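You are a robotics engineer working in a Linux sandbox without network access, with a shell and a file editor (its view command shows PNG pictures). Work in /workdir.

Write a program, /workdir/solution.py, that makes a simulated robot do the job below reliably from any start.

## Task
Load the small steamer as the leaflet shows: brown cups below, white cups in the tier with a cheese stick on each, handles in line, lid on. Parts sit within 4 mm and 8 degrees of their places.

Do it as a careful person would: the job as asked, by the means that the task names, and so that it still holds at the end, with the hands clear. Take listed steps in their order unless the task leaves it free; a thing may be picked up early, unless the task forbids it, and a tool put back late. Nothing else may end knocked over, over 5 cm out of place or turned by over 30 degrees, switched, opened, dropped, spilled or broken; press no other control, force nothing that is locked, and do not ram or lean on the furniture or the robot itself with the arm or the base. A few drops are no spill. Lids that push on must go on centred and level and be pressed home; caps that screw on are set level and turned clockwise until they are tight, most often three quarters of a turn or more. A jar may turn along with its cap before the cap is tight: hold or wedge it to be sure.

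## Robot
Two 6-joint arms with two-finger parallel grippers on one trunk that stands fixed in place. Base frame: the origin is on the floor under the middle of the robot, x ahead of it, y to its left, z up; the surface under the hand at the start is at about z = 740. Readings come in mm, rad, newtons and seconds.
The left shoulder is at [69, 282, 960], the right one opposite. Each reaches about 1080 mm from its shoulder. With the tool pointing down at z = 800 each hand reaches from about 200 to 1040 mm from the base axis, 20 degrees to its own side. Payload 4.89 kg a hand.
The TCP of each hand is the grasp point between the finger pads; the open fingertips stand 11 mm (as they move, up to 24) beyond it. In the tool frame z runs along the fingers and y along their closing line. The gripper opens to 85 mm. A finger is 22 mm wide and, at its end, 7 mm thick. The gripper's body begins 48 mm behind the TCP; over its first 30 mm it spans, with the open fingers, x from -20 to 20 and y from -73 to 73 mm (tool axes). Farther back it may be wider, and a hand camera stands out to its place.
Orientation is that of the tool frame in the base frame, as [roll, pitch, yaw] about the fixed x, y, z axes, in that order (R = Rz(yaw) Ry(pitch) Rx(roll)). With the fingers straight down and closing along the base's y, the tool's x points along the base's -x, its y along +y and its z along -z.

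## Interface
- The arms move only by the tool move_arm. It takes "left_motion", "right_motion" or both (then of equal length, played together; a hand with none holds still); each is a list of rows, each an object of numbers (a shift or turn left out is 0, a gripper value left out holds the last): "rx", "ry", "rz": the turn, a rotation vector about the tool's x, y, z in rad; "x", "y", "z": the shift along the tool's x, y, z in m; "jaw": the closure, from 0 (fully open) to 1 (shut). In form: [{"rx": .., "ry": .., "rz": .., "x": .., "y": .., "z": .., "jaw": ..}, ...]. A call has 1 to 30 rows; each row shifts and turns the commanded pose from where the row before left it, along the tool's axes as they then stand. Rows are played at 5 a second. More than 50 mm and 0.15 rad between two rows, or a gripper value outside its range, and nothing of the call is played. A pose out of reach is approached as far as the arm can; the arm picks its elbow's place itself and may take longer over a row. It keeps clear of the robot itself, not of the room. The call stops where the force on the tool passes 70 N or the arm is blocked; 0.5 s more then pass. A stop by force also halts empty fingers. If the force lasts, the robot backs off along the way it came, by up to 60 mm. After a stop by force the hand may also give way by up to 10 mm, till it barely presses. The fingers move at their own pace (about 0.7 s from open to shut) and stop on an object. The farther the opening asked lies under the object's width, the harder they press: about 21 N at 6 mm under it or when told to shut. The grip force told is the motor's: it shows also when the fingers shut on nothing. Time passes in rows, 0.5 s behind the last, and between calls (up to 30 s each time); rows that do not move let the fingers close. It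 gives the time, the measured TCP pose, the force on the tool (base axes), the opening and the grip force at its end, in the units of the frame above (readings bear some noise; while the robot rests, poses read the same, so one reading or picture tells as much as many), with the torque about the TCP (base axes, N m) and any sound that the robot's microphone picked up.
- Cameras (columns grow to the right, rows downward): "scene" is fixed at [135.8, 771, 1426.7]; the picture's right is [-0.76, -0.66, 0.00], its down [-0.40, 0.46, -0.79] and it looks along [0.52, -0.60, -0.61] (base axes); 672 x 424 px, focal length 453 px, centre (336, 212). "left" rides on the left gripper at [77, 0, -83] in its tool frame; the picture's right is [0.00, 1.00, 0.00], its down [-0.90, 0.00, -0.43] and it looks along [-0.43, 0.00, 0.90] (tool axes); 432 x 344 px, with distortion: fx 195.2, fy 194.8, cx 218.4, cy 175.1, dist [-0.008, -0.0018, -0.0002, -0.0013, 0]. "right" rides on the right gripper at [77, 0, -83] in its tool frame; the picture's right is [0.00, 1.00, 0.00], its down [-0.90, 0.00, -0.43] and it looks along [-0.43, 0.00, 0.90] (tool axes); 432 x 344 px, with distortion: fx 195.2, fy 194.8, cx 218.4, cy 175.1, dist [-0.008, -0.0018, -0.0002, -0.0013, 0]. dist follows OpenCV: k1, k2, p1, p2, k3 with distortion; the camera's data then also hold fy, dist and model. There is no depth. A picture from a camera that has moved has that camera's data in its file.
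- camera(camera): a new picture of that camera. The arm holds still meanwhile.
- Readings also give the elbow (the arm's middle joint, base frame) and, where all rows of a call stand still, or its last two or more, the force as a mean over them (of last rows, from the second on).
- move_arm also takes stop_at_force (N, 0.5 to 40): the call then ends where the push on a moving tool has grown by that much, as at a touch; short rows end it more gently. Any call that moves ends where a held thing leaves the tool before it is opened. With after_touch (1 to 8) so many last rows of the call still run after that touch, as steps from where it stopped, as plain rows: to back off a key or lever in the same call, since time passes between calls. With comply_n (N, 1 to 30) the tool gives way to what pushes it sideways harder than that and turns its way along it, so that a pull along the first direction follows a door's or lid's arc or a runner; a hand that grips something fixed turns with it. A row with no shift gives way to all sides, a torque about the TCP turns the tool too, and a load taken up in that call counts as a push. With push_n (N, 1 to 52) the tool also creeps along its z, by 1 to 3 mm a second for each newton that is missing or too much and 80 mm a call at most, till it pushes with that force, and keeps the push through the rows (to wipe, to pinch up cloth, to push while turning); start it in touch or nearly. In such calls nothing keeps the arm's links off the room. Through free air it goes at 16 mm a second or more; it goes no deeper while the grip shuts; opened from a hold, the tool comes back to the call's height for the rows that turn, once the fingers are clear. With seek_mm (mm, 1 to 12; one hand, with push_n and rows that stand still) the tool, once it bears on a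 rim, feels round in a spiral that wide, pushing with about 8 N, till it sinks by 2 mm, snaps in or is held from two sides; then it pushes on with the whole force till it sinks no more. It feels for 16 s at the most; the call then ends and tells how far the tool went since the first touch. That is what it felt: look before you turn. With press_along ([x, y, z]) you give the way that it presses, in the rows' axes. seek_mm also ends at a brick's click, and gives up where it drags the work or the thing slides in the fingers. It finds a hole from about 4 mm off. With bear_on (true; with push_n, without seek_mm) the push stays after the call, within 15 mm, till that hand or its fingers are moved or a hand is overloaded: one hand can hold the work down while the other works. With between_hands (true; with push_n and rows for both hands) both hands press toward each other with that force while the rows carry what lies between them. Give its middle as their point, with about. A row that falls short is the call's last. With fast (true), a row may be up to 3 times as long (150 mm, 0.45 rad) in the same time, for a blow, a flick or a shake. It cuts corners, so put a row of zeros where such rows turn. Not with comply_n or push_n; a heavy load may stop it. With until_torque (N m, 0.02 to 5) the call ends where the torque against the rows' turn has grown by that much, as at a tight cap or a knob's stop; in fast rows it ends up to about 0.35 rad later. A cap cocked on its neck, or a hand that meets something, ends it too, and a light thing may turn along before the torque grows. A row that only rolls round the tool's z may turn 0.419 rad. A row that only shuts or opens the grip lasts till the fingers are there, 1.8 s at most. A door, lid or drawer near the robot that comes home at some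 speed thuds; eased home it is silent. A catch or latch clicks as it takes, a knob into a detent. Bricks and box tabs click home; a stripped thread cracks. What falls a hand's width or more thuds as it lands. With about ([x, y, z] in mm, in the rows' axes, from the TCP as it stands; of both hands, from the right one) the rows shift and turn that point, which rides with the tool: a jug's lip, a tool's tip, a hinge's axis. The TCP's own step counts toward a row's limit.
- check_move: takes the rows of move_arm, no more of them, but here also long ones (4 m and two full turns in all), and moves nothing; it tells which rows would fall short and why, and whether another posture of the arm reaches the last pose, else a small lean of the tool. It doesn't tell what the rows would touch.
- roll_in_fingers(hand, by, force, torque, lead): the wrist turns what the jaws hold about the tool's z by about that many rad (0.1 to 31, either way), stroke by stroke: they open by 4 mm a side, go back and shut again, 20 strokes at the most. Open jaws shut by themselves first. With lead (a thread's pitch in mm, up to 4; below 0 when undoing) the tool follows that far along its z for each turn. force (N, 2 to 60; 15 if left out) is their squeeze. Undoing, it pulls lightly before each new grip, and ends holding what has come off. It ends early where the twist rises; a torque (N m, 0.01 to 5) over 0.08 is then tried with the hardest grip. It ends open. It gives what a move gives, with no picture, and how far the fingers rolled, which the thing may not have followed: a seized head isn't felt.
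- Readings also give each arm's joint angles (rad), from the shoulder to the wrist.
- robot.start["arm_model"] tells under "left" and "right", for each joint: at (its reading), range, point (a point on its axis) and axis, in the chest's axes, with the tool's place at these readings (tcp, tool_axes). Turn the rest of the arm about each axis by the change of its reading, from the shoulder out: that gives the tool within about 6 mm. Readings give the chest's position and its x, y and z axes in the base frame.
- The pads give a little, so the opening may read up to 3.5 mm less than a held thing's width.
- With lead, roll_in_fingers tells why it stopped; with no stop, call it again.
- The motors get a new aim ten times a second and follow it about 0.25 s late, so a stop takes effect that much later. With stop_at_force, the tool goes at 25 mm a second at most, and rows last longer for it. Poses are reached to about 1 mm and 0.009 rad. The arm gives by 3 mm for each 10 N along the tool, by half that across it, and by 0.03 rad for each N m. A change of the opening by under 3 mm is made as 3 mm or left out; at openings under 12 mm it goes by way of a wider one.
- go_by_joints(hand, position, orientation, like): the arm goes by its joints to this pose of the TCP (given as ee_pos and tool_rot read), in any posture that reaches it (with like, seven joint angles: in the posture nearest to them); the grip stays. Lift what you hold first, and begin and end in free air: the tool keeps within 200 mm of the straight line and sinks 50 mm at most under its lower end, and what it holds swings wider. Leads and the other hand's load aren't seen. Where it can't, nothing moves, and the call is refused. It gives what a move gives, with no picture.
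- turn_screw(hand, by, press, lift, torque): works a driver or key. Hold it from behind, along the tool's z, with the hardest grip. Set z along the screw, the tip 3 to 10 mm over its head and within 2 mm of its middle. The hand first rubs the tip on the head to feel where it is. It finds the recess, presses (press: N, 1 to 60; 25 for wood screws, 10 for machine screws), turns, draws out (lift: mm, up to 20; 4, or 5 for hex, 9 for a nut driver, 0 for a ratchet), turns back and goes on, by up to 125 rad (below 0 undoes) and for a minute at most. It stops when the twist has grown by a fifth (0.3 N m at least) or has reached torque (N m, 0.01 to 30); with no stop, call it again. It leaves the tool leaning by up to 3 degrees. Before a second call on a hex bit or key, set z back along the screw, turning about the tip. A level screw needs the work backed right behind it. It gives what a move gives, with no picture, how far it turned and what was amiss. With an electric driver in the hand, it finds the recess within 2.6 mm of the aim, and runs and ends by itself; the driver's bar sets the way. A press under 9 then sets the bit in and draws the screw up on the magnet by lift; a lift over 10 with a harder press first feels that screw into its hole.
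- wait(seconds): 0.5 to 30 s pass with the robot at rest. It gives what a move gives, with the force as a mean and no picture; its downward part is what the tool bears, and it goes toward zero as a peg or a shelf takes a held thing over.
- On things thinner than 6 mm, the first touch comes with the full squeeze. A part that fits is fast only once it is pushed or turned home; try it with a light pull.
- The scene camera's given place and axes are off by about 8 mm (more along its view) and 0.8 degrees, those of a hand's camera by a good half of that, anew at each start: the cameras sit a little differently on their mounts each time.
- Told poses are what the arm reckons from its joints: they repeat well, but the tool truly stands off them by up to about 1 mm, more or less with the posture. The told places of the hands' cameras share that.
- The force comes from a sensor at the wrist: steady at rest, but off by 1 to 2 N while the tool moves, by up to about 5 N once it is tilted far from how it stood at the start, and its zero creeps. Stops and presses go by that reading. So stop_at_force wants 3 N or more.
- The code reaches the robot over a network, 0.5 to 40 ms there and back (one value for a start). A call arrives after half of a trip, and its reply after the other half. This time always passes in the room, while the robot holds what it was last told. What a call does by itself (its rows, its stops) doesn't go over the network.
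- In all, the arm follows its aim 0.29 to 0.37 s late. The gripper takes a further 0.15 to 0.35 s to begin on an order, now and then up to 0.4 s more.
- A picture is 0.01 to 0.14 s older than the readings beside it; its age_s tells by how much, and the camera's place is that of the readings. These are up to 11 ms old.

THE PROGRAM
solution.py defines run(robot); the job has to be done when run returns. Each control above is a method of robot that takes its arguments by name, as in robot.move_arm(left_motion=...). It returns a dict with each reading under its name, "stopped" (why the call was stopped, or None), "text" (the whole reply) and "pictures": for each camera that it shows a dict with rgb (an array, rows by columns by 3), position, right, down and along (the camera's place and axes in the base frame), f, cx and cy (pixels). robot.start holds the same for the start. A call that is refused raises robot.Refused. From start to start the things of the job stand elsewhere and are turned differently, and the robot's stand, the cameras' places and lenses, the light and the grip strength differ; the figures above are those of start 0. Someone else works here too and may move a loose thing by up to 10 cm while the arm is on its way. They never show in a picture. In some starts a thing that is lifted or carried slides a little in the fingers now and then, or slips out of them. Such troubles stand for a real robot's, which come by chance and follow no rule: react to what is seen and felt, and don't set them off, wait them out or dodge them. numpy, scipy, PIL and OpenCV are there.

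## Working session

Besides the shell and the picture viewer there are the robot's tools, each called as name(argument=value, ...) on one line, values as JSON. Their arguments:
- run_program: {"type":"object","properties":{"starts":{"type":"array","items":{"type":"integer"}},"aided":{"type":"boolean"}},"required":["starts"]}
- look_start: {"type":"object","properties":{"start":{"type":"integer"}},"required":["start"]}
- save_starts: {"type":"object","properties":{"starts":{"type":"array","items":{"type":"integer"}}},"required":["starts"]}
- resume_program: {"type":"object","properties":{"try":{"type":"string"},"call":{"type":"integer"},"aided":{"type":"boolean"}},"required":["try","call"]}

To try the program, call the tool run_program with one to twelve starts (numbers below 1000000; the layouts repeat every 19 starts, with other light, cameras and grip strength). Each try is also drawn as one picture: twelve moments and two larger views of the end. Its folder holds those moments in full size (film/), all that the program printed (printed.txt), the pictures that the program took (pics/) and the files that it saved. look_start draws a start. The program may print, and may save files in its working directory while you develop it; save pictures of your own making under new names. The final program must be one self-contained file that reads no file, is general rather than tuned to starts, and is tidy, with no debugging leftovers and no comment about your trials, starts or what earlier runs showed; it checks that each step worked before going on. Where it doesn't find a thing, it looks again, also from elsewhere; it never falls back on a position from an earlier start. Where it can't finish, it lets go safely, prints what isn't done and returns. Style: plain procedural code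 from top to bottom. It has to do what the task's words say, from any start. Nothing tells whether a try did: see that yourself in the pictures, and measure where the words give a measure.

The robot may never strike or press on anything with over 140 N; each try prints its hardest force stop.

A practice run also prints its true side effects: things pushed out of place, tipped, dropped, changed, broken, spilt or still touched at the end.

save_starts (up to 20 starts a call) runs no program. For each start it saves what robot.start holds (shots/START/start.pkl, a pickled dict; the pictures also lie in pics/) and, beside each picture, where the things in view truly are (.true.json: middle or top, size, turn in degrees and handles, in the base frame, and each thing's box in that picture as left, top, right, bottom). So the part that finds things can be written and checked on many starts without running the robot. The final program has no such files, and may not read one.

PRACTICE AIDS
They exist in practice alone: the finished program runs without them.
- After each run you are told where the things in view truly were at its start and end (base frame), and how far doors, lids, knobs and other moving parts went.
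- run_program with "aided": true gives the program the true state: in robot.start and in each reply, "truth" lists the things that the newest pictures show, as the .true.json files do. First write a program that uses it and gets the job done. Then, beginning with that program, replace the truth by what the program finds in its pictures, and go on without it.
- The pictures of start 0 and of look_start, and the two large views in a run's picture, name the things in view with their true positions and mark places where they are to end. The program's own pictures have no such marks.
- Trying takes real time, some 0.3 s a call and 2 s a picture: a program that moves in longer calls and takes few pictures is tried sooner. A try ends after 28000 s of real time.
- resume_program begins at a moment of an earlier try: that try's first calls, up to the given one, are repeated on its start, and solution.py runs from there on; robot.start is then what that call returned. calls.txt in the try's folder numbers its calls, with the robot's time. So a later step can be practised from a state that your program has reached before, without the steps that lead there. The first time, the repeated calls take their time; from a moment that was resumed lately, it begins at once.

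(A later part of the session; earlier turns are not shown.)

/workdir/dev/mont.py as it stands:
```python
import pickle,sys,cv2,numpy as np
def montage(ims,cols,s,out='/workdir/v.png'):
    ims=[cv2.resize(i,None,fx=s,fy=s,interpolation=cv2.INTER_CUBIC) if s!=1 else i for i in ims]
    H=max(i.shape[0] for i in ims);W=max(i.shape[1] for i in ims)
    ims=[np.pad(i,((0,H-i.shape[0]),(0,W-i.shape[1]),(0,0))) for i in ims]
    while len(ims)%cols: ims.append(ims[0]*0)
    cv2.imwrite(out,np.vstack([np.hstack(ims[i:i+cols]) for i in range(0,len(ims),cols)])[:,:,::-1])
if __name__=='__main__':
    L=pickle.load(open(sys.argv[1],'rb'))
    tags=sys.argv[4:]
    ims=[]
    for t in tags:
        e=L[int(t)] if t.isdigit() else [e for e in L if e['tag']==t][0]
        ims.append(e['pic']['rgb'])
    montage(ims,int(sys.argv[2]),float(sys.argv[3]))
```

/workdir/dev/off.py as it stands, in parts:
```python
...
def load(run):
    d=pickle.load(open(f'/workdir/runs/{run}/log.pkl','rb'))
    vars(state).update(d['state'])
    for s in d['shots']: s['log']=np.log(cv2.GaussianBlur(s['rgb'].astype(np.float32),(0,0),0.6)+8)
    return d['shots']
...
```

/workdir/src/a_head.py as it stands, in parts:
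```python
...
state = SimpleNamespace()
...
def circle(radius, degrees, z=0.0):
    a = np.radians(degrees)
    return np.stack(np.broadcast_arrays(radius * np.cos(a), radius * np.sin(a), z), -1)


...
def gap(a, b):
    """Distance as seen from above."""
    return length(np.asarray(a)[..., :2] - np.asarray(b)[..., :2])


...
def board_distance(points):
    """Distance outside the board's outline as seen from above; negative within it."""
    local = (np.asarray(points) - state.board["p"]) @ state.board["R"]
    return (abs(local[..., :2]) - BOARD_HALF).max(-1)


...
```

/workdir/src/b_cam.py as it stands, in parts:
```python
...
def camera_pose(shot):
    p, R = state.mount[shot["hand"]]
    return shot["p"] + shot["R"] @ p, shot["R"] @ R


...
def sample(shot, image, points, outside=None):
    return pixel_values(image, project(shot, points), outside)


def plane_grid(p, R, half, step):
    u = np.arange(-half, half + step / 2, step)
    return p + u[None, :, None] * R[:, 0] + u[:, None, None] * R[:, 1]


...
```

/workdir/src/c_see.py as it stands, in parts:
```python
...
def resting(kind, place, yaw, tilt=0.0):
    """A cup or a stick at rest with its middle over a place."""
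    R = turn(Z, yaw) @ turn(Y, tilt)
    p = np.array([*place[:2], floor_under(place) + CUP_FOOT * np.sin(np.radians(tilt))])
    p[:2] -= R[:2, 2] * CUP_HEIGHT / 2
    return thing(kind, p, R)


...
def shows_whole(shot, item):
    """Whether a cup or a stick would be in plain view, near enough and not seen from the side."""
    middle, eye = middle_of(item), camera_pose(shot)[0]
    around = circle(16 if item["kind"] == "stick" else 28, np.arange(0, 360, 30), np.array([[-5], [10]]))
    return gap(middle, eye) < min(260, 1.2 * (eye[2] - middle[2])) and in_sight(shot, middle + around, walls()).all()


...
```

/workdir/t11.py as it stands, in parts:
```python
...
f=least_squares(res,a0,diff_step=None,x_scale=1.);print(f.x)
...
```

```bash
cd /workdir && cat src/c_see.py
```

```text
# ---------------------------------------------------------------- colours and edges

def tints(log):
    """How much redder than green, and greener than blue, a picture or its samples are."""
    return log[..., :2] - log[..., 1:]


def ramp(value, none, full):
    return np.clip((value - none) / (full - none), 0, 1)


def likeness(shot, kind):
    """How much each pixel has the colour of a kind of thing, judged against the board's wood."""
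    red, yellow = np.moveaxis(tints(shot["log"]) - state.wood[shot["hand"]], -1, 0)
    if kind == "brown cup":
        return ramp(red, 0.15, 0.35)
    if kind == "white cup":
        return np.minimum(ramp(yellow, -0.03, -0.13), ramp(red, -0.36, -0.28))
    return ramp(yellow - 1.2 * np.maximum(abs(red + 0.06) - 0.08, 0), 0.08, 0.34)


def walls(without=None):
    return [item for item in known("pot", "tier", "lid") if item is not without and
            (without is None or without["kind"] != "lid")]


def in_sight(shot, points, hiding):
    """Which of a table of points are in the picture, and hidden neither by the hand nor by the given big things."""
    eye = camera_pose(shot)[0]
    seen = sample(shot, unhidden(shot), points, 0) > 0.99
    for item in hiding:
        top = item["p"][2] + RIM_OVER_PLATE.get(item["kind"], 40)
        share = np.clip((top - points[..., 2:]) / (eye[2] - points[..., 2:]), 0, 1)
        within = gap(np.linspace(points, points + (eye - points) * share, 5), item["p"]) < RIM_RADIUS
        seen &= within.all(0) | ~within.any(0)
    return seen


def arcs(radius, z, count):
    """Short runs of three points around a circle, with their directions, and the runs' angles."""
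    angles = (np.arange(3.0 * count) * 120 / count).reshape(count, 3)
    return circle(radius, angles, z), circle(1.0, angles + 90), angles[:, 1]


def edges(kind, eye, inner=True):
    """Runs of three points along the edges that show from eye, and their directions, in the thing's own axes."""
    runs = []
    if kind == "stick":
        eye = eye - STICK_SIZE * Z / 2
        for along, a, b in ((X, Y, Z), (Y, Z, X), (Z, X, Y)):
            for faces in ([a, b], [a, -b], [-a, b], [-a, -b]):
                middle = np.sum(faces, 0) * STICK_SIZE / 2
                if np.prod(np.array(faces) @ (eye - middle)) < 0:
                    points = middle + (np.outer([-0.3, 0, 0.3], along) + Z / 2) * STICK_SIZE
                    runs += [(points, np.tile(along, (3, 1)))] * (2 if along is Y else 1)
    elif kind == "lid":
        for radius, z in LID_CIRCLES:
            runs += zip(*arcs(radius, z, int(radius / 4))[:2])
    else:
        flare = (CUP_RIM - CUP_FOOT) / CUP_HEIGHT
        mouth, bottom = eye[2] > CUP_HEIGHT, eye[2] < 0
        for radius, z in ((CUP_RIM, CUP_HEIGHT), (CUP_MOUTH, CUP_HEIGHT), (CUP_FOOT, 0.0)):
            points, directions, angles = arcs(radius, z, 16)
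            wall = circle(1.0, angles, -flare) @ eye > CUP_FOOT
            shows = {CUP_RIM: wall | mouth, CUP_MOUTH: np.full(16, mouth and inner), CUP_FOOT: wall | bottom}[radius]
            runs += zip(points[shows], directions[shows])
        turning = (CUP_FOOT + flare * eye[2]) / length(eye[:2])
        if abs(turning) < 0.9:
            for angle in heading(eye) + np.degrees(np.arccos(turning)) * np.array([-1, 1]):
                z = np.linspace(3, CUP_HEIGHT - 5, 6).reshape(2, 3)
                runs += zip(circle(CUP_FOOT + flare * z, angle, z), np.tile(circle(flare, angle, 1.0), (2, 3, 1)))
    return np.array([points for points, _ in runs]), np.array([directions for _, directions in runs])


def best_change(score, spreads, axes):
    """The shift and turn with the highest score, by sampling ever closer around the best ones so far.

    The six spreads are taken along the given axes. The score gets a stack of changes and a width that shrinks to 0.
    """
    draws = np.random.default_rng(0).uniform(-1.7, 1.7, (9, 160, 6))
    frame = np.kron(np.eye(2), axes)
    mean, scatter = np.zeros(6), np.diag(spreads) @ frame.T
    for number, draw in enumerate(draws):
        changes = mean + draw @ scatter
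        elite = changes[np.argsort(-score(changes, 0.5 ** number))[:20]]
        mean = elite.mean(0)
        _, sizes, directions = np.linalg.svd(elite - mean, full_matrices=False)
        scatter = sizes[:, None] * directions / np.sqrt(len(elite)) * 1.25
    return mean


def fit_edges(shot, item, spreads, by_colour=False, axes=np.eye(3), held=False):
    """A cup, a stick or the lid moved onto the picture's edges, and how strong these are, from 0 to 1.

    By colour, only steps from the thing's own colour to another count as edges.
    """
    p, R, eye = item["p"], item["R"], camera_pose(shot)[0]
    by_colour = by_colour or item["kind"] == "stick"
    points, directions = edges(item["kind"], (eye - p) @ R, not by_colour)
    shows = in_sight(shot, placed(points, p, R), [] if held else walls(item)).all(1)
    if shows.mean() < 0.25:
        return item, 0.0
    points, ahead = points[shows].reshape(-1, 3), (points + directions)[shows].reshape(-1, 3)
    if by_colour:
        image = likeness(shot, item["kind"])
    else:
        image = np.dstack([shot["log"].mean(-1), tints(shot["log"]) * 1.5])
    blur = max(spreads[:3]) * shot["focal"][0] / length(eye - p) * (1 if by_colour else 0.25)
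    doubt = np.divide(0.004, np.square(spreads), out=np.zeros(6), where=np.array(spreads) > 0)

    def score(changes, width):
        poses = shifted(item, changes)
        pixels = project(shot, placed(points, poses["p"], poses["R"]))
        along = project(shot, placed(ahead, poses["p"], poses["R"])) - pixels
        inward = along[..., ::-1] * [1, -1] / length(along)[..., None] * (0.7 + 0.6 * by_colour + blur * width)
        inward *= np.sign((inward * (project(shot, middle_of(poses))[:, None] - pixels)).sum(-1, keepdims=True))
        step = pixel_values(image, pixels + inward) - pixel_values(image, pixels - inward)
        if not by_colour:
            step = np.tanh(length(step.reshape(len(changes), -1, 3, 3).mean(2)) / 0.25)
        return step.mean(1) - np.square(changes @ np.kron(np.eye(2), axes)) @ doubt

    change = best_change(score, spreads, axes)
    return shifted(item, change), score(change[None], 0)[0]


# ---------------------------------------------------------------- finding things

def middle_of(item):
    return item["p"] + item["R"][..., 2] * {"stick": STICK_SIZE[2], "lid": 0}.get(item["kind"], CUP_HEIGHT) / 2


def floor_under(place):
    """Height of what a small thing stands on there: the steamer's upper plate, the board or the table."""
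    plates = [item["p"][2] for item in known("pot", "tier") if gap(place, item["p"]) < RIM_RADIUS]
    return max(plates + [state.board["p"][2] if board_distance(place) < 4 else state.table])


def resting(kind, place, yaw, tilt=0.0):
    """A cup or a stick at rest with its middle over a place."""
    R = turn(Z, yaw) @ turn(Y, tilt)
    p = np.array([*place[:2], floor_under(place) + CUP_FOOT * np.sin(np.radians(tilt))])
    p[:2] -= R[:2, 2] * CUP_HEIGHT / 2
    return thing(kind, p, R)


def find_board(shots, around):
    """The board's pose: where its outline holds the most wood and the least of the green table."""
    step, half = 2.0, 680
    grid = plane_grid(around, np.eye(3), half, step)
    seen = [sample(shot, unhidden(shot), grid, 0) for shot in shots]
    wood = sum(np.clip(8 * tints(sample(shot, shot["log"], grid))[..., 0], -1, 1) * mask
               for shot, mask in zip(shots, seen)) / (sum(seen) + 0.1)
    size = tuple(int(cells) // 2 * 2 + 1 for cells in 2 * BOARD_HALF / step)
    best = (-np.inf, None)
    for yaw in np.arange(-10.0, 10.2, 0.5):
        turned = cv2.warpAffine(wood, cv2.getRotationMatrix2D((half / step, half / step), yaw, 1), wood.shape)
        _, score, _, (col, row) = cv2.minMaxLoc(cv2.boxFilter(turned, -1, size, borderType=cv2.BORDER_CONSTANT))
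        if score > best[0]:
            best = (score, thing("board", around + turn(Z, yaw) @ (grid[row, col] - around), turn(Z, yaw)))
    return best[1]


def table_margin(shots):
    """How far the green table goes on in front of the board."""
    margins = np.arange(6.0, 90, 1.5)
    strip = np.stack(np.broadcast_arrays(-BOARD_HALF[0] - margins[:, None], np.linspace(-1, 1, 60) * BOARD_HALF[1],
                                         -BOARD_THICKNESS), -1)
    strip = placed(strip, state.board["p"], state.board["R"])
    red = np.hstack([np.where(in_sight(shot, strip, []), tints(sample(shot, shot["log"], strip))[..., 0], np.nan)
                     for shot in shots])
    red = np.nanmedian(red, 1)
    return margins[np.argmax(red[2:] - red[:-2]) + 1]


def wood_tint(shots):
    spots = np.array([[(x, y, 0) for x in np.linspace(-0.9, 0.9, 15) for y in np.linspace(-0.9, 0.9, 35)]])
    spots = placed(spots * np.append(BOARD_HALF, 0), state.board["p"], state.board["R"])
    tint = np.vstack([tints(sample(shot, shot["log"], spots))[in_sight(shot, spots, [])] for shot in shots])
    return np.median(tint[(tint[:, 0] > 0.03) & (tint[:, 1] > 0.12)], 0)


def find_vessel(kind, shots, z, levels=(0,)):
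    """The best match of a vessel's plate in any of the pictures, if it is a clear one."""
    matches = [search_plate(shot, kind, on_level(shot, shot["centre"], z + level)[0], 280)
               for shot in shots for level in levels]
    score, vessel = max(matches, key=lambda match: match[0])
    return vessel if score > 0.2 else None


def find_lid(shots):
    """The lid on the board, by its black knob and its circles, if it shows clearly."""
    fits = [(None, 0.35)]
    for shot in shots:
        grid = plane_grid(state.board["p"] + KNOB_MIDDLE * Z, np.eye(3), 520, 3.0)
        light = sample(shot, shot["log"], grid).mean(-1)
        dark = cv2.GaussianBlur(light, (0, 0), 9) - cv2.GaussianBlur(light, (0, 0), 3)
        dark *= cv2.erode(sample(shot, unhidden(shot), grid, 0), np.ones((9, 9))) * (board_distance(grid) < 0)
        for vessel in known("pot", "tier"):
            dark *= gap(grid, vessel["p"]) > 1.8 * RIM_RADIUS
        for _ in range(3):
            knob = grid[np.unravel_index(dark.argmax(), dark.shape)]
            fits.append(fit_edges(shot, thing("lid", knob - KNOB_MIDDLE * Z, np.eye(3)), [4, 4, 0, 0, 0, 0]))
            dark *= gap(grid, knob) > 40
    return max(fits, key=lambda fit: fit[1])[0]


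def colour_share(shot, item):
    """How much of a cup or a stick has its colour."""
    if item["kind"] == "stick":
        points = np.array([(x, y, 8) for x in (-3, 3) for y in (-8, 0, 8)])
    else:
        heights = [25] if tilt_of(item) < 45 else [5, 15, 25]
        points = np.vstack([circle(radius, SIX, z) for radius in (8, 16) for z in heights])
    return sample(shot, likeness(shot, item["kind"]), placed(points, item["p"], item["R"])[None]).mean()


def shows_whole(shot, item):
    """Whether a cup or a stick would be in plain view, near enough and not seen from the side."""
    middle, eye = middle_of(item), camera_pose(shot)[0]
    around = circle(16 if item["kind"] == "stick" else 28, np.arange(0, 360, 30), np.array([[-5], [10]]))
    return gap(middle, eye) < min(260, 1.2 * (eye[2] - middle[2])) and in_sight(shot, middle + around, walls()).all()


def coloured_places(shot, kind):
    """Middles of the patches on and beside the board that have the colour and the size of a kind of thing."""
    height, radius = (8, 6) if kind == "stick" else (22, 15)
    eye = camera_pose(shot)[0]
    grid = plane_grid(np.append(eye[:2], state.board["p"][2] + height), np.eye(3), 290, 2.0)
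    free = in_sight(shot, grid, walls()) & (board_distance(grid + 25 * state.board["R"][:, 0]) < 35)
    for item in walls():
        free &= gap(grid, item["p"]) > RIM_RADIUS + 3
    if kind == "white cup":
        behind = eye + (grid - eye) * (eye[2] - state.table) / (eye[2] - grid[..., 2:])
        free &= (behind - state.board["p"]) @ state.board["R"][:, 0] > 3 - BOARD_HALF[0] - state.margin
        light = sample(shot, shot["log"], grid).mean(-1)
        free &= light > np.median(light[free]) - 1 if free.any() else False
    disc = cv2.getStructuringElement(cv2.MORPH_ELLIPSE, (radius + 1, radius + 1)).astype(np.float32)
    share = cv2.filter2D(sample(shot, likeness(shot, kind), grid) * free, -1, disc / disc.sum())
    places = []
    while share.max() > 0.45 and len(places) < 20:
        peak = grid[np.unravel_index(share.argmax(), share.shape)]
        weight = np.maximum(share - 0.8 * share.max(), 0) * (gap(grid, peak) < 2.5 * radius)
        places.append(np.tensordot(weight, grid, 2) / weight.sum())
        share[gap(grid, places[-1]) < 2 * radius + 10] = 0
    return places


def identify(shot, kind, place):
    """The cup or the stick that explains the picture at a place, if any."""
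    if kind == "stick":
        item = max((fit_edges(shot, resting(kind, place, yaw), [2, 2, 0, 0, 0, 30]) for yaw in (0, 90)),
                   key=lambda fit: fit[1])[0]
        spreads, needed = [1.5, 1.5, 0, 0, 0, 8], 0.3
    else:
        item, _ = fit_edges(shot, resting(kind, place, 0), [5, 5, 0, 0, 0, 0], True)
        spreads, needed = [2, 2, 0, 0, 0, 0], 0.0
    item, strength = fit_edges(shot, resting(kind, middle_of(item), yaw_of(item)), spreads, True)
    return item if strength > needed and colour_share(shot, item) > 0.4 else None
```

```bash
cd /workdir && cat src/d_plan.py; cat dev/wrap.py dev/x6.py dev/off.py
```

```text
# ---------------------------------------------------------------- choosing grasps

def hold(kind, point, R, on_pad, width, handicap):
    """A way to hold a thing: its pose in the tool frame, when the tool has the axes R in the thing's frame.

    The thing's point lies at on_pad, measured from the middle of the fingertips.
    """
    p = np.asarray(on_pad) + fingertip(width) * Z - R.T @ point
    return dict(thing(kind, p, R.T), width=width, handicap=handicap)


def holds(kind):
    ways = []
    for tilt in np.arange(-50.0, 51, 5):
        R, handicap = pointing_down(0, tilt), (tilt / 100) ** 2 + 0.1 * max(tilt / 40, 0) ** 2
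        sine, cosine = np.sin(np.radians(tilt)), np.cos(np.radians(tilt))
        if kind == "lid":
            ways.append(hold(kind, KNOB_MIDDLE * Z, R, -11 * Z, 2 * KNOB_RADIUS, handicap))
        elif kind == "stick":
            for yaw, width, low, extra in ((90, STICK_SIZE[0], 2.2, 0), (0, STICK_SIZE[1], 6.2, 0.6)):
                corner = -11 * np.sign(tilt) * min(abs(tilt) / 30, 0.75)
                point = (low + 11 * abs(sine) - abs(corner * sine)) * Z
                ways.append(hold(kind, point, pointing_down(yaw, tilt), -corner * X, width, handicap + extra))
        elif kind == "tier":
            for angle in (40, 65, 90, 115, 140) if abs(tilt) in (0, 15, 30) else ():
                point = circle(RIM_RADIUS - 1.8, angle, RIM_OVER_PLATE["tier"])
                ways += [hold(kind, point, pointing_down(angle + side, tilt), -31 * Z, 4.0, handicap) for side in (-90, 90)]
        else:
            for depth, aside, extra in ((13, 0, 0), (9.5, 0, 0.15), (9, 5, 0.3), (7, 0, 0.5), (6.5, 5.5, 0.6)):
                on_pad = aside * np.sign(tilt) * X - depth * Z
                ways.append(hold(kind, CUP_HEIGHT * Z, R, on_pad, 2 * CUP_RIM, handicap + extra))
    return sorted(ways, key=lambda way: way["handicap"])


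def tool_for(load, p, R):
    """Tool pose that puts a load, given in the tool frame, at a pose or at a stack of poses."""
    tool_R = R @ load["R"].T
    return p - tool_R @ load["p"], tool_R


def best_pose(hand, load, target, opening, without):
    """Of the tool poses that have the load at the target, alike by its symmetry, the one with the most room.

    Returns a cost, which is infinite if there is no such pose, and the target turned to suit.
    """
    spins = (0.0, 180.0) if load["kind"] in ("stick", "tier") else np.arange(0.0, 360, 7.5)
    frames = target["R"] @ turn(Z, spins)
    p, R = tool_for(load, target["p"], frames)
    hover = p + HOVER[load["kind"]] * Z
    good = reachable(hand, p, R, 6) & reachable(hand, hover, R, 6) & (R[:, 2, 2] < -0.55)
    if not good.any():
        return np.inf, None
    frames, p, R, hover = frames[good], p[good], R[good], hover[good]
    rings = obstacles(without)
    room = clearance(hand, p, R, opening, rings[beside(target["p"], rings) < 300])
    stretch, roll, _ = arm_posture(hand, hover, R)
    cost = np.exp(-room / 3).sum(-1) + np.exp((stretch - ARM_REACH) / 8) + 0.03 * (roll / 180) ** 2 + R[:, 2, 1] ** 2
    cost[room.min(-1) < 1] = np.inf
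    return cost.min(), thing(target["kind"], target["p"], frames[np.argmin(cost)])


def pick_pose(hand, load, item):
    return best_pose(hand, load, item, load["width"] + 2 * PLAY[item["kind"]][0 if is_loose(item) else 1],
                     [item, *under(item)])


def put_pose(hand, load, goal, item=None):
    return best_pose(hand, load, goal, load["width"] + 2 * PLAY[goal["kind"]][1], [item, *under(goal)])


def is_loose(item):
    return not any(other is not item and gap(other["p"], item["p"]) < RIM_RADIUS
                   and other["p"][2] < item["p"][2] + 5 for other in known("pot", "tier"))


def under(item):
    """The cup that a stick lies on, if any, as a list."""
    return [cup for cup in state.things if item["kind"] == "stick" and cup["kind"] == "white cup"
            and gap(cup["p"], item["p"]) < CUP_MOUTH]


def plan(items, goal):
    """The hand, the item and the hold that get one of the items to the goal best, or None."""
    best, ways = (np.inf, None), holds(goal["kind"])
    for hand in HANDS:
        for item in items:
            for load in ways:
                cost = load["handicap"]
                if cost < best[0]:
                    cost += put_pose(hand, load, goal, item)[0]
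                if cost < best[0]:
                    cost += pick_pose(hand, load, item)[0]
                if cost < best[0]:
                    best = (cost, (hand, item, load))
    return best


# ======== development harness ========
import pickle as _pickle, time as _time, traceback as _tb
np.set_printoptions(precision=1, suppress=True, linewidth=200)
_LOG = []
_snap = snap
def snap(hand):
    import sys
    s = _snap(hand)
    f = sys._getframe(1); tag = f.f_code.co_name + '<' + f.f_back.f_code.co_name
    s['id'] = len(_LOG)
    e = {k: v for k, v in s.items() if k != 'log'}
    e.update(rgb=state.robot.last['pictures'][hand]['rgb'], truth=state.robot.last.get('truth'), tag=tag, t=state.reading['time_s'],
             call=state.robot.n, things=_pickle.loads(_pickle.dumps(state.things)), mount=dict(state.mount))
    _LOG.append(e)
    return s
class _Spy:
    def __init__(s, r): s.r = r; s.start = r.start; s.Refused = r.Refused; s.n = 0
    def __getattr__(s, k):
        f = getattr(s.r, k)
        def g(**kw):
            s.n += 1
            s.last = f(**kw); return s.last
        return g
_run = run
def run(robot):
    try:
        _run(_Spy(robot))
    finally:
        print('cpu', round(_time.process_time(), 1))
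        _pickle.dump(dict(shots=_LOG, state={k: v for k, v in vars(state).items() if k not in ('robot', 'reading')}), open('log.pkl', 'wb'))

def run(robot):
    state.robot, state.reading = robot, robot.start
    state.shoulder = {h: np.add(robot.start["arm_model"][h]["point"][0], robot.start["chest position"]) for h in HANDS}
    state.mount = {h: told_mount(h) for h in HANDS}
    state.table = TABLE_Z
    state.board = thing("board", [750, 0, TABLE_Z + BOARD_THICKNESS], np.eye(3))
    state.things = []
    shots = [look_at(h, np.array([800.0, y, 752]), 400) for h, y in (("left", 170), ("right", -170))]
    pot = find_vessel("pot", shots, 752 + PLATE_HEIGHT["pot"], (-16, -8, 0, 8, 16))
    state.things.append(pot)
    state.board = find_board(shots, np.append(pot["p"][:2] - [66, 0], 752))
    print(pot["p"], state.board["p"], yaw_of(state.board))
    for hand in ("right", "left"):
        pot.update(calibrate(hand, pot))
        print(hand, pot["p"], round(yaw_of(pot),1), state.mount[hand][0])
    for along in (345, 115, -115, -345):
        place = state.board["p"] + state.board["R"] @ [-100, along, 0]
        shots.append(look_at("left" if along > 0 else "right", place, 350))
    state.board = find_board(shots, state.board["p"])
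    state.wood = {h: wood_tint([s for s in shots if s["hand"] == h]) for h in HANDS}
    tier = find_vessel("tier", shots[:4], 752 + PLATE_HEIGHT["tier"]); state.things.append(tier)
    lid = find_lid(shots); state.things.append(lid)
    print(state.board["p"], yaw_of(state.board), tier and tier["p"], lid and lid["p"], state.wood)
    for t in robot.start["truth"]:
        if t["tilt"] > 20:
            for d in (230, 160): look_at("left" if t["centre"][1] > 0 else "right", np.array(t["centre"]), d)
    look_at("right", lid["p"] + 50 * Z, 250)
import pickle,sys,glob,os,numpy as np,cv2
sys.path.insert(0,'/workdir/dev')
from mont import montage
np.set_printoptions(precision=2,suppress=True,linewidth=200)
for _f in sorted(glob.glob('/workdir/src/*.py')): exec(compile(open(_f).read(),_f,'exec'),globals())
def load(run):
    d=pickle.load(open(f'/workdir/runs/{run}/log.pkl','rb'))
    vars(state).update(d['state'])
    for s in d['shots']: s['log']=np.log(cv2.GaussianBlur(s['rgb'].astype(np.float32),(0,0),0.6)+8)
    return d['shots']
def draw(im,s,it,col,sc=1):
    P,_=edges(it['kind'],(camera_pose(s)[0]-it['p'])@it['R'])
    for run in project(s,placed(P,it['p'],it['R'])):
        cv2.polylines(im,[np.round(((run+.5)*sc-.5)*16).astype(np.int32)],False,col,1,cv2.LINE_AA,4)
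```

```bash
cd /workdir && cat t9.py; cat dev/mont.py; python3 -c "
import json
d=json.load(open('shots/6/pics/000_scene.true.json'))
print(type(d)); 
for t in (d if isinstance(d,list) else d.get('things',d)): print(t)
" | cut -c1-330; ls shots/6/pics runs/008_start6
```

```text
exec(open('/workdir/dev/off.py').read())
ims=[];A=[];B=[]
for run in ('008_start6','008_start8','008_start5','008_start10','008_start3'):
  S=load(run); n=0
  for h in HANDS:
    wh=[];tb=[];lf=[]
    for s in S[14:]:
      if s['hand']!=h: continue
      F=np.dstack([tints(s['log'])-state.wood[h],s['log'].mean(-1)])
      b=state.board['p']
      g=lambda P:sample(s,F,P[None])[0][in_sight(s,P[None],walls())[0]]
      ys=np.linspace(-450,450,60)
      wl=np.median(g(b+np.array([(x,y,0) for x in (-185,-80,-60) for y in ys]))[:,2]) if in_sight(s,(b+np.array([(-80,y,0) for y in ys]))[None],walls()).any() else 0
      tb.append(g(b+np.array([(-215,y,-12) for y in ys]))-[0,0,wl]);lf.append(g(b+np.array([(-140,y/3,0) for y in ys]))-[0,0,wl])
      for t in s['truth']:
        if 'white' in t['name'] and shows_whole(s,resting('white cup',t['centre'],0)):
          wh.append(g(np.array(t['centre'])+circle(10,SIX,10))-[0,0,wl])
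          if t['tilt']<20 and n<6 and h=='right':
            n+=1;it=resting('white cup',t['centre'],0);c=project(s,middle_of(it)[None])[0].round().astype(int)
            for L,src in ((A,s['rgb']),):
              im=cv2.resize(src,None,fx=5,fy=5,interpolation=cv2.INTER_CUBIC);im0=im.copy();draw(im,s,it,(255,0,255),5)
              cut=lambda im:np.pad(im,((150,150),(150,150),(0,0)))[c[1]*5+10:c[1]*5+290,c[0]*5+10:c[0]*5+290]
              L.append(cut(im if n%2 else im0))
    pc=lambda a:np.percentile(np.vstack(a),[10,50,90],axis=0).T.ravel().round(2) if a else ''
    print(run[9:],h,state.wood[h],'W',pc(wh),'T',pc(tb),'L',np.median(np.vstack(lf),0))
  while len(A)%6:A.append(A[0]*0)
montage(A,6,1)
import pickle,sys,cv2,numpy as np
def montage(ims,cols,s,out='/workdir/v.png'):
    ims=[cv2.resize(i,None,fx=s,fy=s,interpolation=cv2.INTER_CUBIC) if s!=1 else i for i in ims]
    H=max(i.shape[0] for i in ims);W=max(i.shape[1] for i in ims)
    ims=[np.pad(i,((0,H-i.shape[0]),(0,W-i.shape[1]),(0,0))) for i in ims]
    while len(ims)%cols: ims.append(ims[0]*0)
    cv2.imwrite(out,np.vstack([np.hstack(ims[i:i+cols]) for i in range(0,len(ims),cols)])[:,:,::-1])
if __name__=='__main__':
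    L=pickle.load(open(sys.argv[1],'rb'))
    tags=sys.argv[4:]
    ims=[]
    for t in tags:
        e=L[int(t)] if t.isdigit() else [e for e in L if e['tag']==t][0]
        ims.append(e['pic']['rgb'])
    montage(ims,int(sys.argv[2]),float(sys.argv[3]))
<class 'dict'>
{'name': 'small steamer pot', 'centre': [876.0, -22.0, 814.0], 'size': [296.0, 221.0, 125.0], 'yaw': -90.0, 'tilt': 0, 'foot_top_z': [752.0, 877.0], 'box': [288, 133, 382, 238]}
{'name': 'small steamer tier', 'centre': [879.0, 293.0, 785.0], 'size': [296.0, 221.0, 66.0], 'yaw': -68.0, 'tilt': 0, 'foot_top_z': [752.0, 818.0], 'box': [246, 239, 353, 358]}
{'name': 'small steamer lid', 'centre': [936.0, -316.0, 806.0], 'size': [222.0, 222.0, 109.0], 'yaw': -86.0, 'tilt': 0, 'foot_top_z': [752.0, 861.0], 'box': [300, 98, 378, 148]}
{'name': 'brown batter cup', 'centre': [651.0, 223.0, 767.0], 'size': [48.0, 48.0, 30.0], 'yaw': -90.0, 'tilt': 0, 'foot_top_z': [752.0, 782.0], 'box': [399, 285, 423, 309]}
{'name': 'white batter cup', 'centre': [712.0, -181.0, 767.0], 'size': [48.0, 48.0, 30.0], 'yaw': -135.0, 'tilt': 0, 'foot_top_z': [752.0, 782.0], 'box': [400, 160, 419, 180]}
{'name': 'cheese stick', 'centre': [690.0, 147.0, 757.0], 'size': [13.0, 24.0, 11.0], 'yaw': 65.0, 'tilt': 0, 'foot_top_z': [752.0, 763.0], 'box': [392, 265, 404, 276]}
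{'name': 'brown batter cup', 'centre': [651.0, 303.0, 767.0], 'size': [48.0, 48.0, 30.0], 'yaw': -90.0, 'tilt': 0, 'foot_top_z': [752.0, 782.0], 'box': [393, 315, 418, 340]}
{'name': 'white batter cup', 'centre': [581.0, -346.0, 761.0], 'size': [48.0, 48.0, 30.0], 'yaw': 90.0, 'tilt': 81, 'foot_top_z': [725.0, 796.0]}
{'name': 'cheese stick', 'centre': [645.0, 160.0, 757.0], 'size': [13.0, 24.0, 11.0], 'yaw': -142.0, 'tilt': 0, 'foot_top_z': [752.0, 763.0], 'box': [412, 272, 422, 284]}
{'name': 'brown batter cup', 'centre': [651.0, 383.0, 767.0], 'size': [48.0, 48.0, 30.0], 'yaw': -90.0, 'tilt': 0, 'foot_top_z': [752.0, 782.0], 'box': [387, 348, 412, 375]}
{'name': 'white batter cup', 'centre': [665.0, -430.0, 767.0], 'size': [48.0, 48.0, 30.0], 'yaw': -86.0, 'tilt': 0, 'foot_top_z': [752.0, 782.0], 'box': [430, 108, 439, 125]}
{'name': 'cheese stick', 'centre': [732.0, -25.0, 757.0], 'size': [13.0, 24.0, 11.0], 'yaw': 97.0, 'tilt': 0, 'foot_top_z': [752.0, 763.0], 'box': [387, 210, 397, 218]}
{'name': 'brown batter cup', 'centre': [729.0, 223.0, 767.0], 'size': [48.0, 48.0, 30.0], 'yaw': -90.0, 'tilt': 0, 'foot_top_z': [752.0, 782.0], 'box': [364, 278, 387, 302]}
{'name': 'white batter cup', 'centre': [612.0, -142.0, 767.0], 'size': [48.0, 48.0, 30.0], 'yaw': 132.0, 'tilt': 0, 'foot_top_z': [752.0, 782.0]}
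{'name': 'cheese stick', 'centre': [788.0, -324.0, 757.0], 'size': [13.0, 24.0, 11.0], 'yaw': 108.0, 'tilt': 0, 'foot_top_z': [752.0, 763.0], 'box': [385, 133, 395, 139]}
{'name': 'brown batter cup', 'centre': [729.0, 303.0, 767.0], 'size': [48.0, 48.0, 30.0], 'yaw': -90.0, 'tilt': 0, 'foot_top_z': [752.0, 782.0], 'box': [356, 308, 380, 333]}
runs/008_start6:
calls.txt
film
film.png
log.pkl
pics
printed.txt
solution.py

shots/6/pics:
000_left.json
000_left.png
000_left.true.json
000_right.json
000_right.png
000_right.true.json
000_scene.json
000_scene.png
000_scene.true.json
```

View /workdir/start0/pics/000_scene.png

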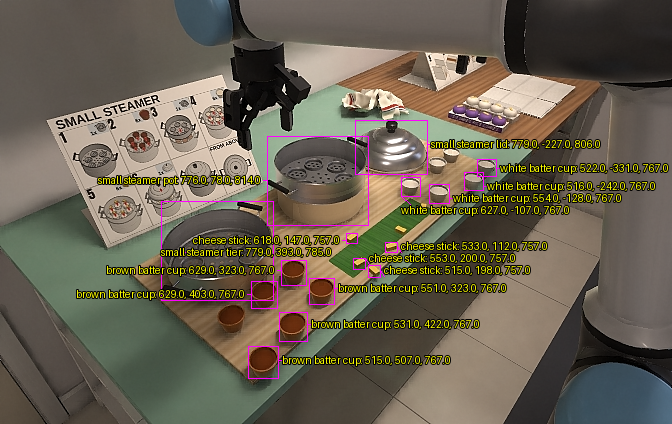

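```bash
cd /workdir && cat > t12.py <<'E'
exec(open('/workdir/dev/off.py').read())
ims=[]
for run in ('008_start6','008_start8','008_start5','008_start10','008_start3'):
    S=load(run)
    ims+= [S[i]['rgb'] for i in (15,16,17)]
montage(ims[:12],3,1.25)
E
python3 t12.py
```

```text
(no output)
```

View /workdir/v.png

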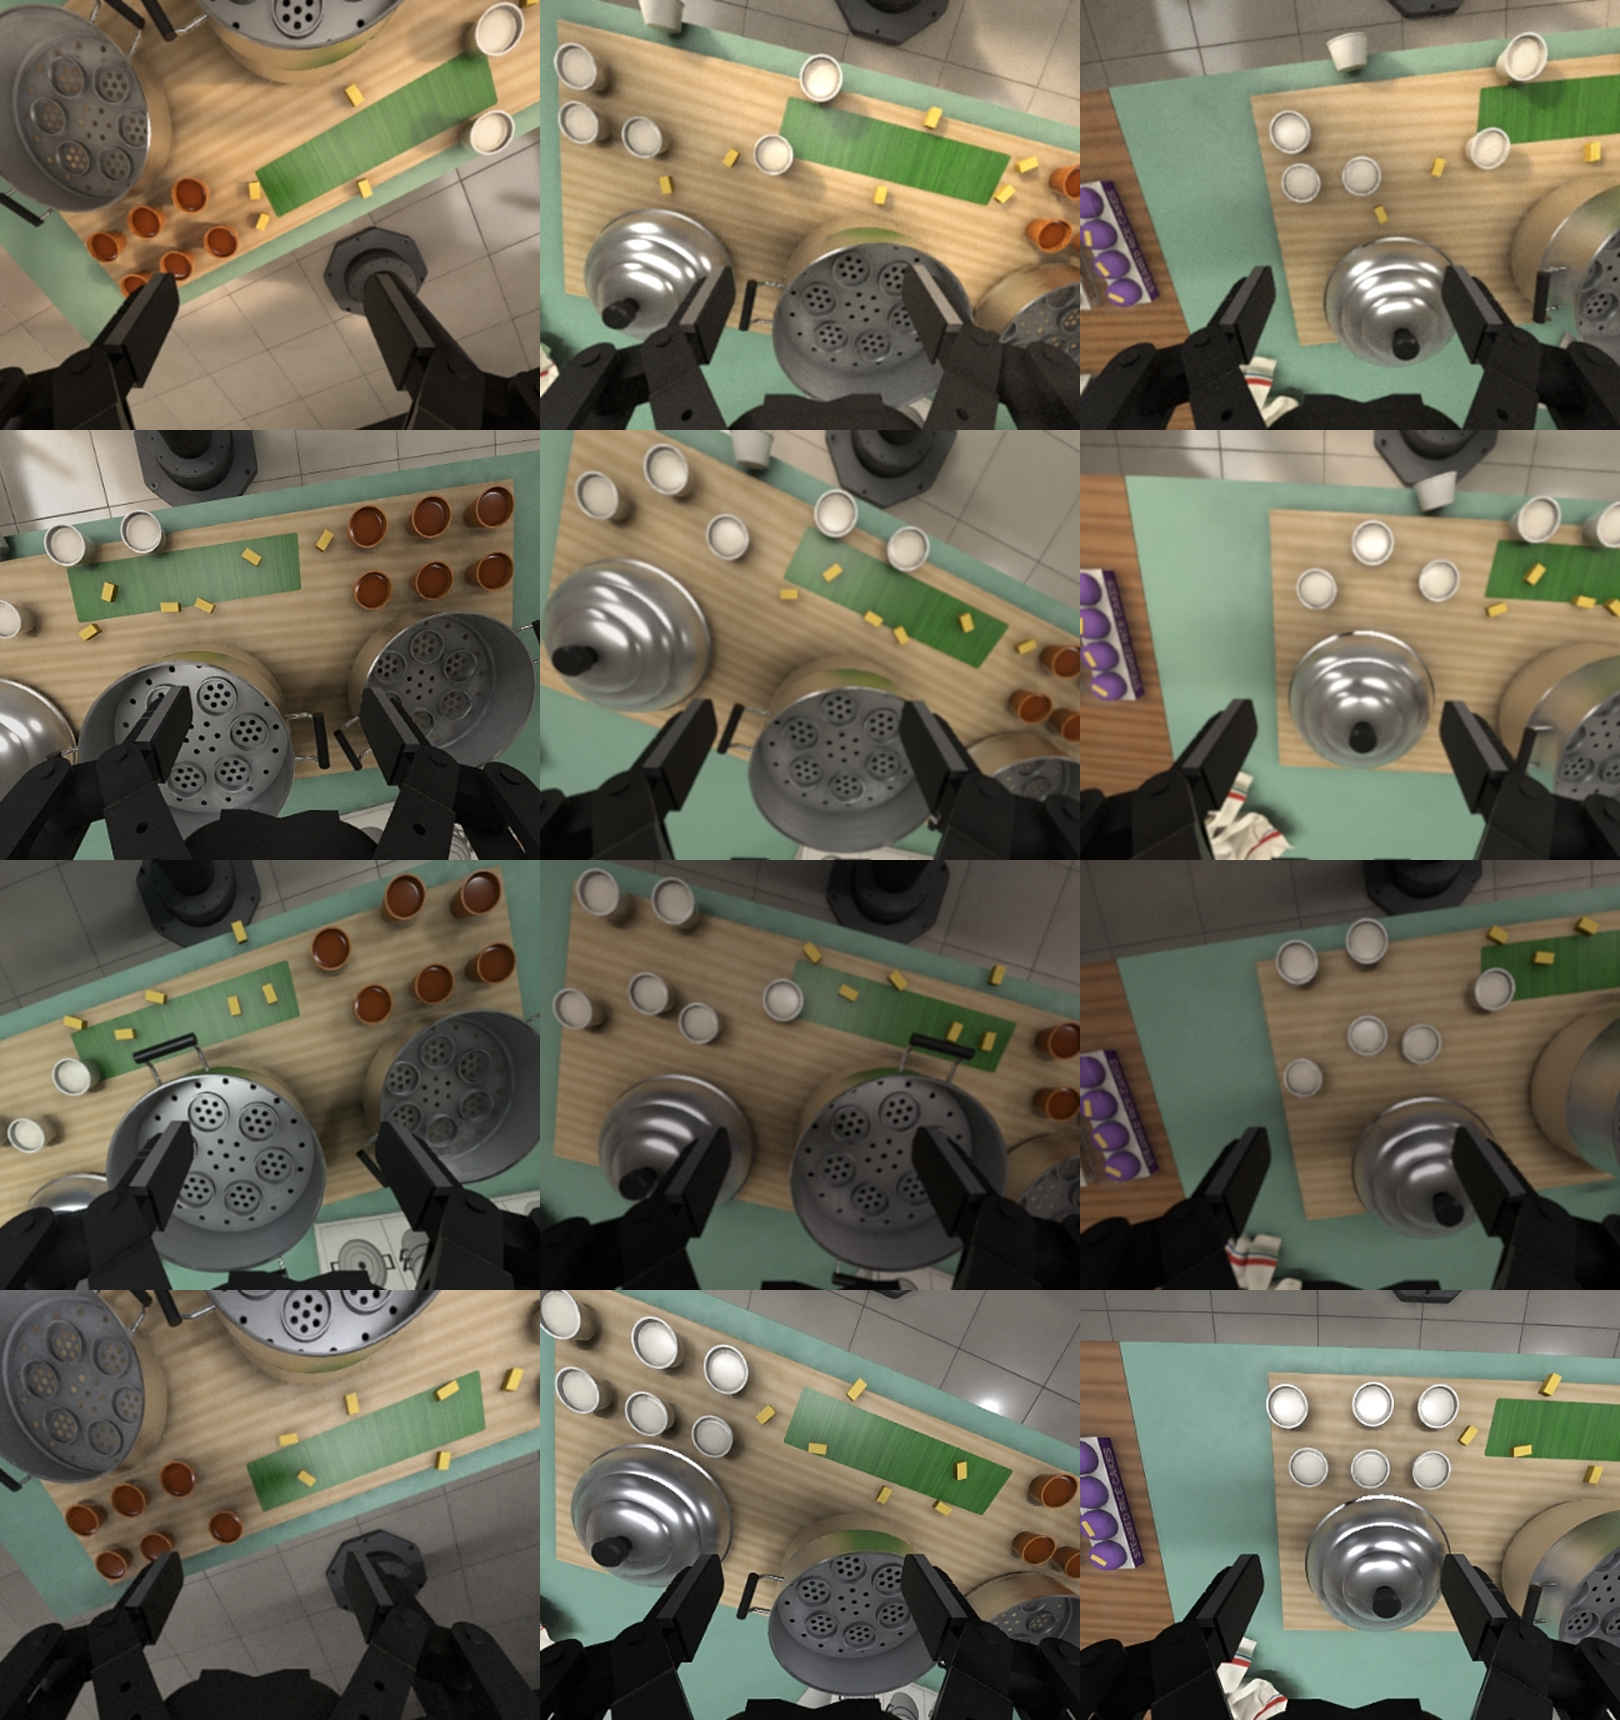

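```bash
cd /workdir && cat > t13.py <<'E'
exec(open('/workdir/dev/off.py').read())
import time
def rim_map(shot, grid, step):
    light = sample(shot, shot["log"], grid).mean(-1)
    light = cv2.GaussianBlur(light,(0,0),0.6/step)
    def ring(radius, angle):
        x, y, _ = circle(radius / step, angle)
        return cv2.warpAffine(light, np.array([[1, 0, -x], [0, 1, -y]]), light.shape[::-1], borderMode=cv2.BORDER_REPLICATE)
    tot=0
    for a in np.arange(0,360,20.):
        on=ring(23.2,a)
        tot=tot+np.clip(np.minimum(on-ring(RI,a),on-ring(RO,a))/SC,-1,1)
    return tot/18
for RI,RO,SC in ((20.4,26.5,0.08),(20.4,26.5,0.04),(20,27,0.15)):
  T=[];F=[];E=[]
  for run in ('008_start6','008_start8','008_start5','008_start10','008_start3'):
    S=load(run); state.margin=35
    truth={tuple(t['centre']):t for s in S for t in s['truth'] if 'white' in t['name']}
    for s in S[14:]:
        eye=camera_pose(s)[0]
        t0=time.time()
        grid=plane_grid(np.append(eye[:2],782),np.eye(3),280,1.25)
        m=rim_map(s,grid,1.25); dt=time.time()-t0
        m*=(board_distance(grid)<40)
        for c,t in truth.items():
            near=gap(grid,c)<8
            if t['tilt']<20 and shows_whole(s,resting('white cup',c,0)):
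                T.append(m[near].max()); E.append(gap(grid[near][m[near].argmax()],c))
            m[gap(grid,c)<30]=-1
        k=np.unravel_index(m.argmax(),m.shape)
        F.append((m.max(),run[9:],s['id'],grid[k].round()))
  print(RI,RO,SC,'true',np.percentile(T,[0,5,20,50]),len(T),'err',np.percentile(E,[50,90,100]),'false',[(round(f[0],2),*f[1:]) for f in sorted(F,key=lambda f:-f[0])[:3]],round(dt,2))
E
python3 t13.py
```

```text
20.4 26.5 0.08 true [0.21 0.35 0.41 0.5 ] 42 err [1.4  4.23 5.17] false [(np.float32(0.73), '10', 17, array([ 779., -247.,  782.])), (np.float32(0.69), '3', 17, array([ 627., -348.,  782.])), (np.float32(0.65), '10', 16, array([ 780., -249.,  782.]))] 0.04
20.4 26.5 0.04 true [0.18 0.33 0.42 0.53] 42 err [1.55 3.99 5.17] false [(np.float32(0.92), '3', 17, array([ 627., -348.,  782.])), (np.float32(0.81), '10', 17, array([ 779., -247.,  782.])), (np.float32(0.75), '6', 17, array([ 729., -426.,  782.]))] 0.04
20 27 0.15 true [0.19 0.27 0.36 0.41] 42 err [1.59 4.23 5.17] false [(np.float32(0.61), '10', 16, array([ 780., -249.,  782.])), (np.float32(0.51), '10', 18, array([ 775., -246.,  782.])), (np.float32(0.49), '3', 16, array([ 627., -346.,  782.]))] 0.04
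```

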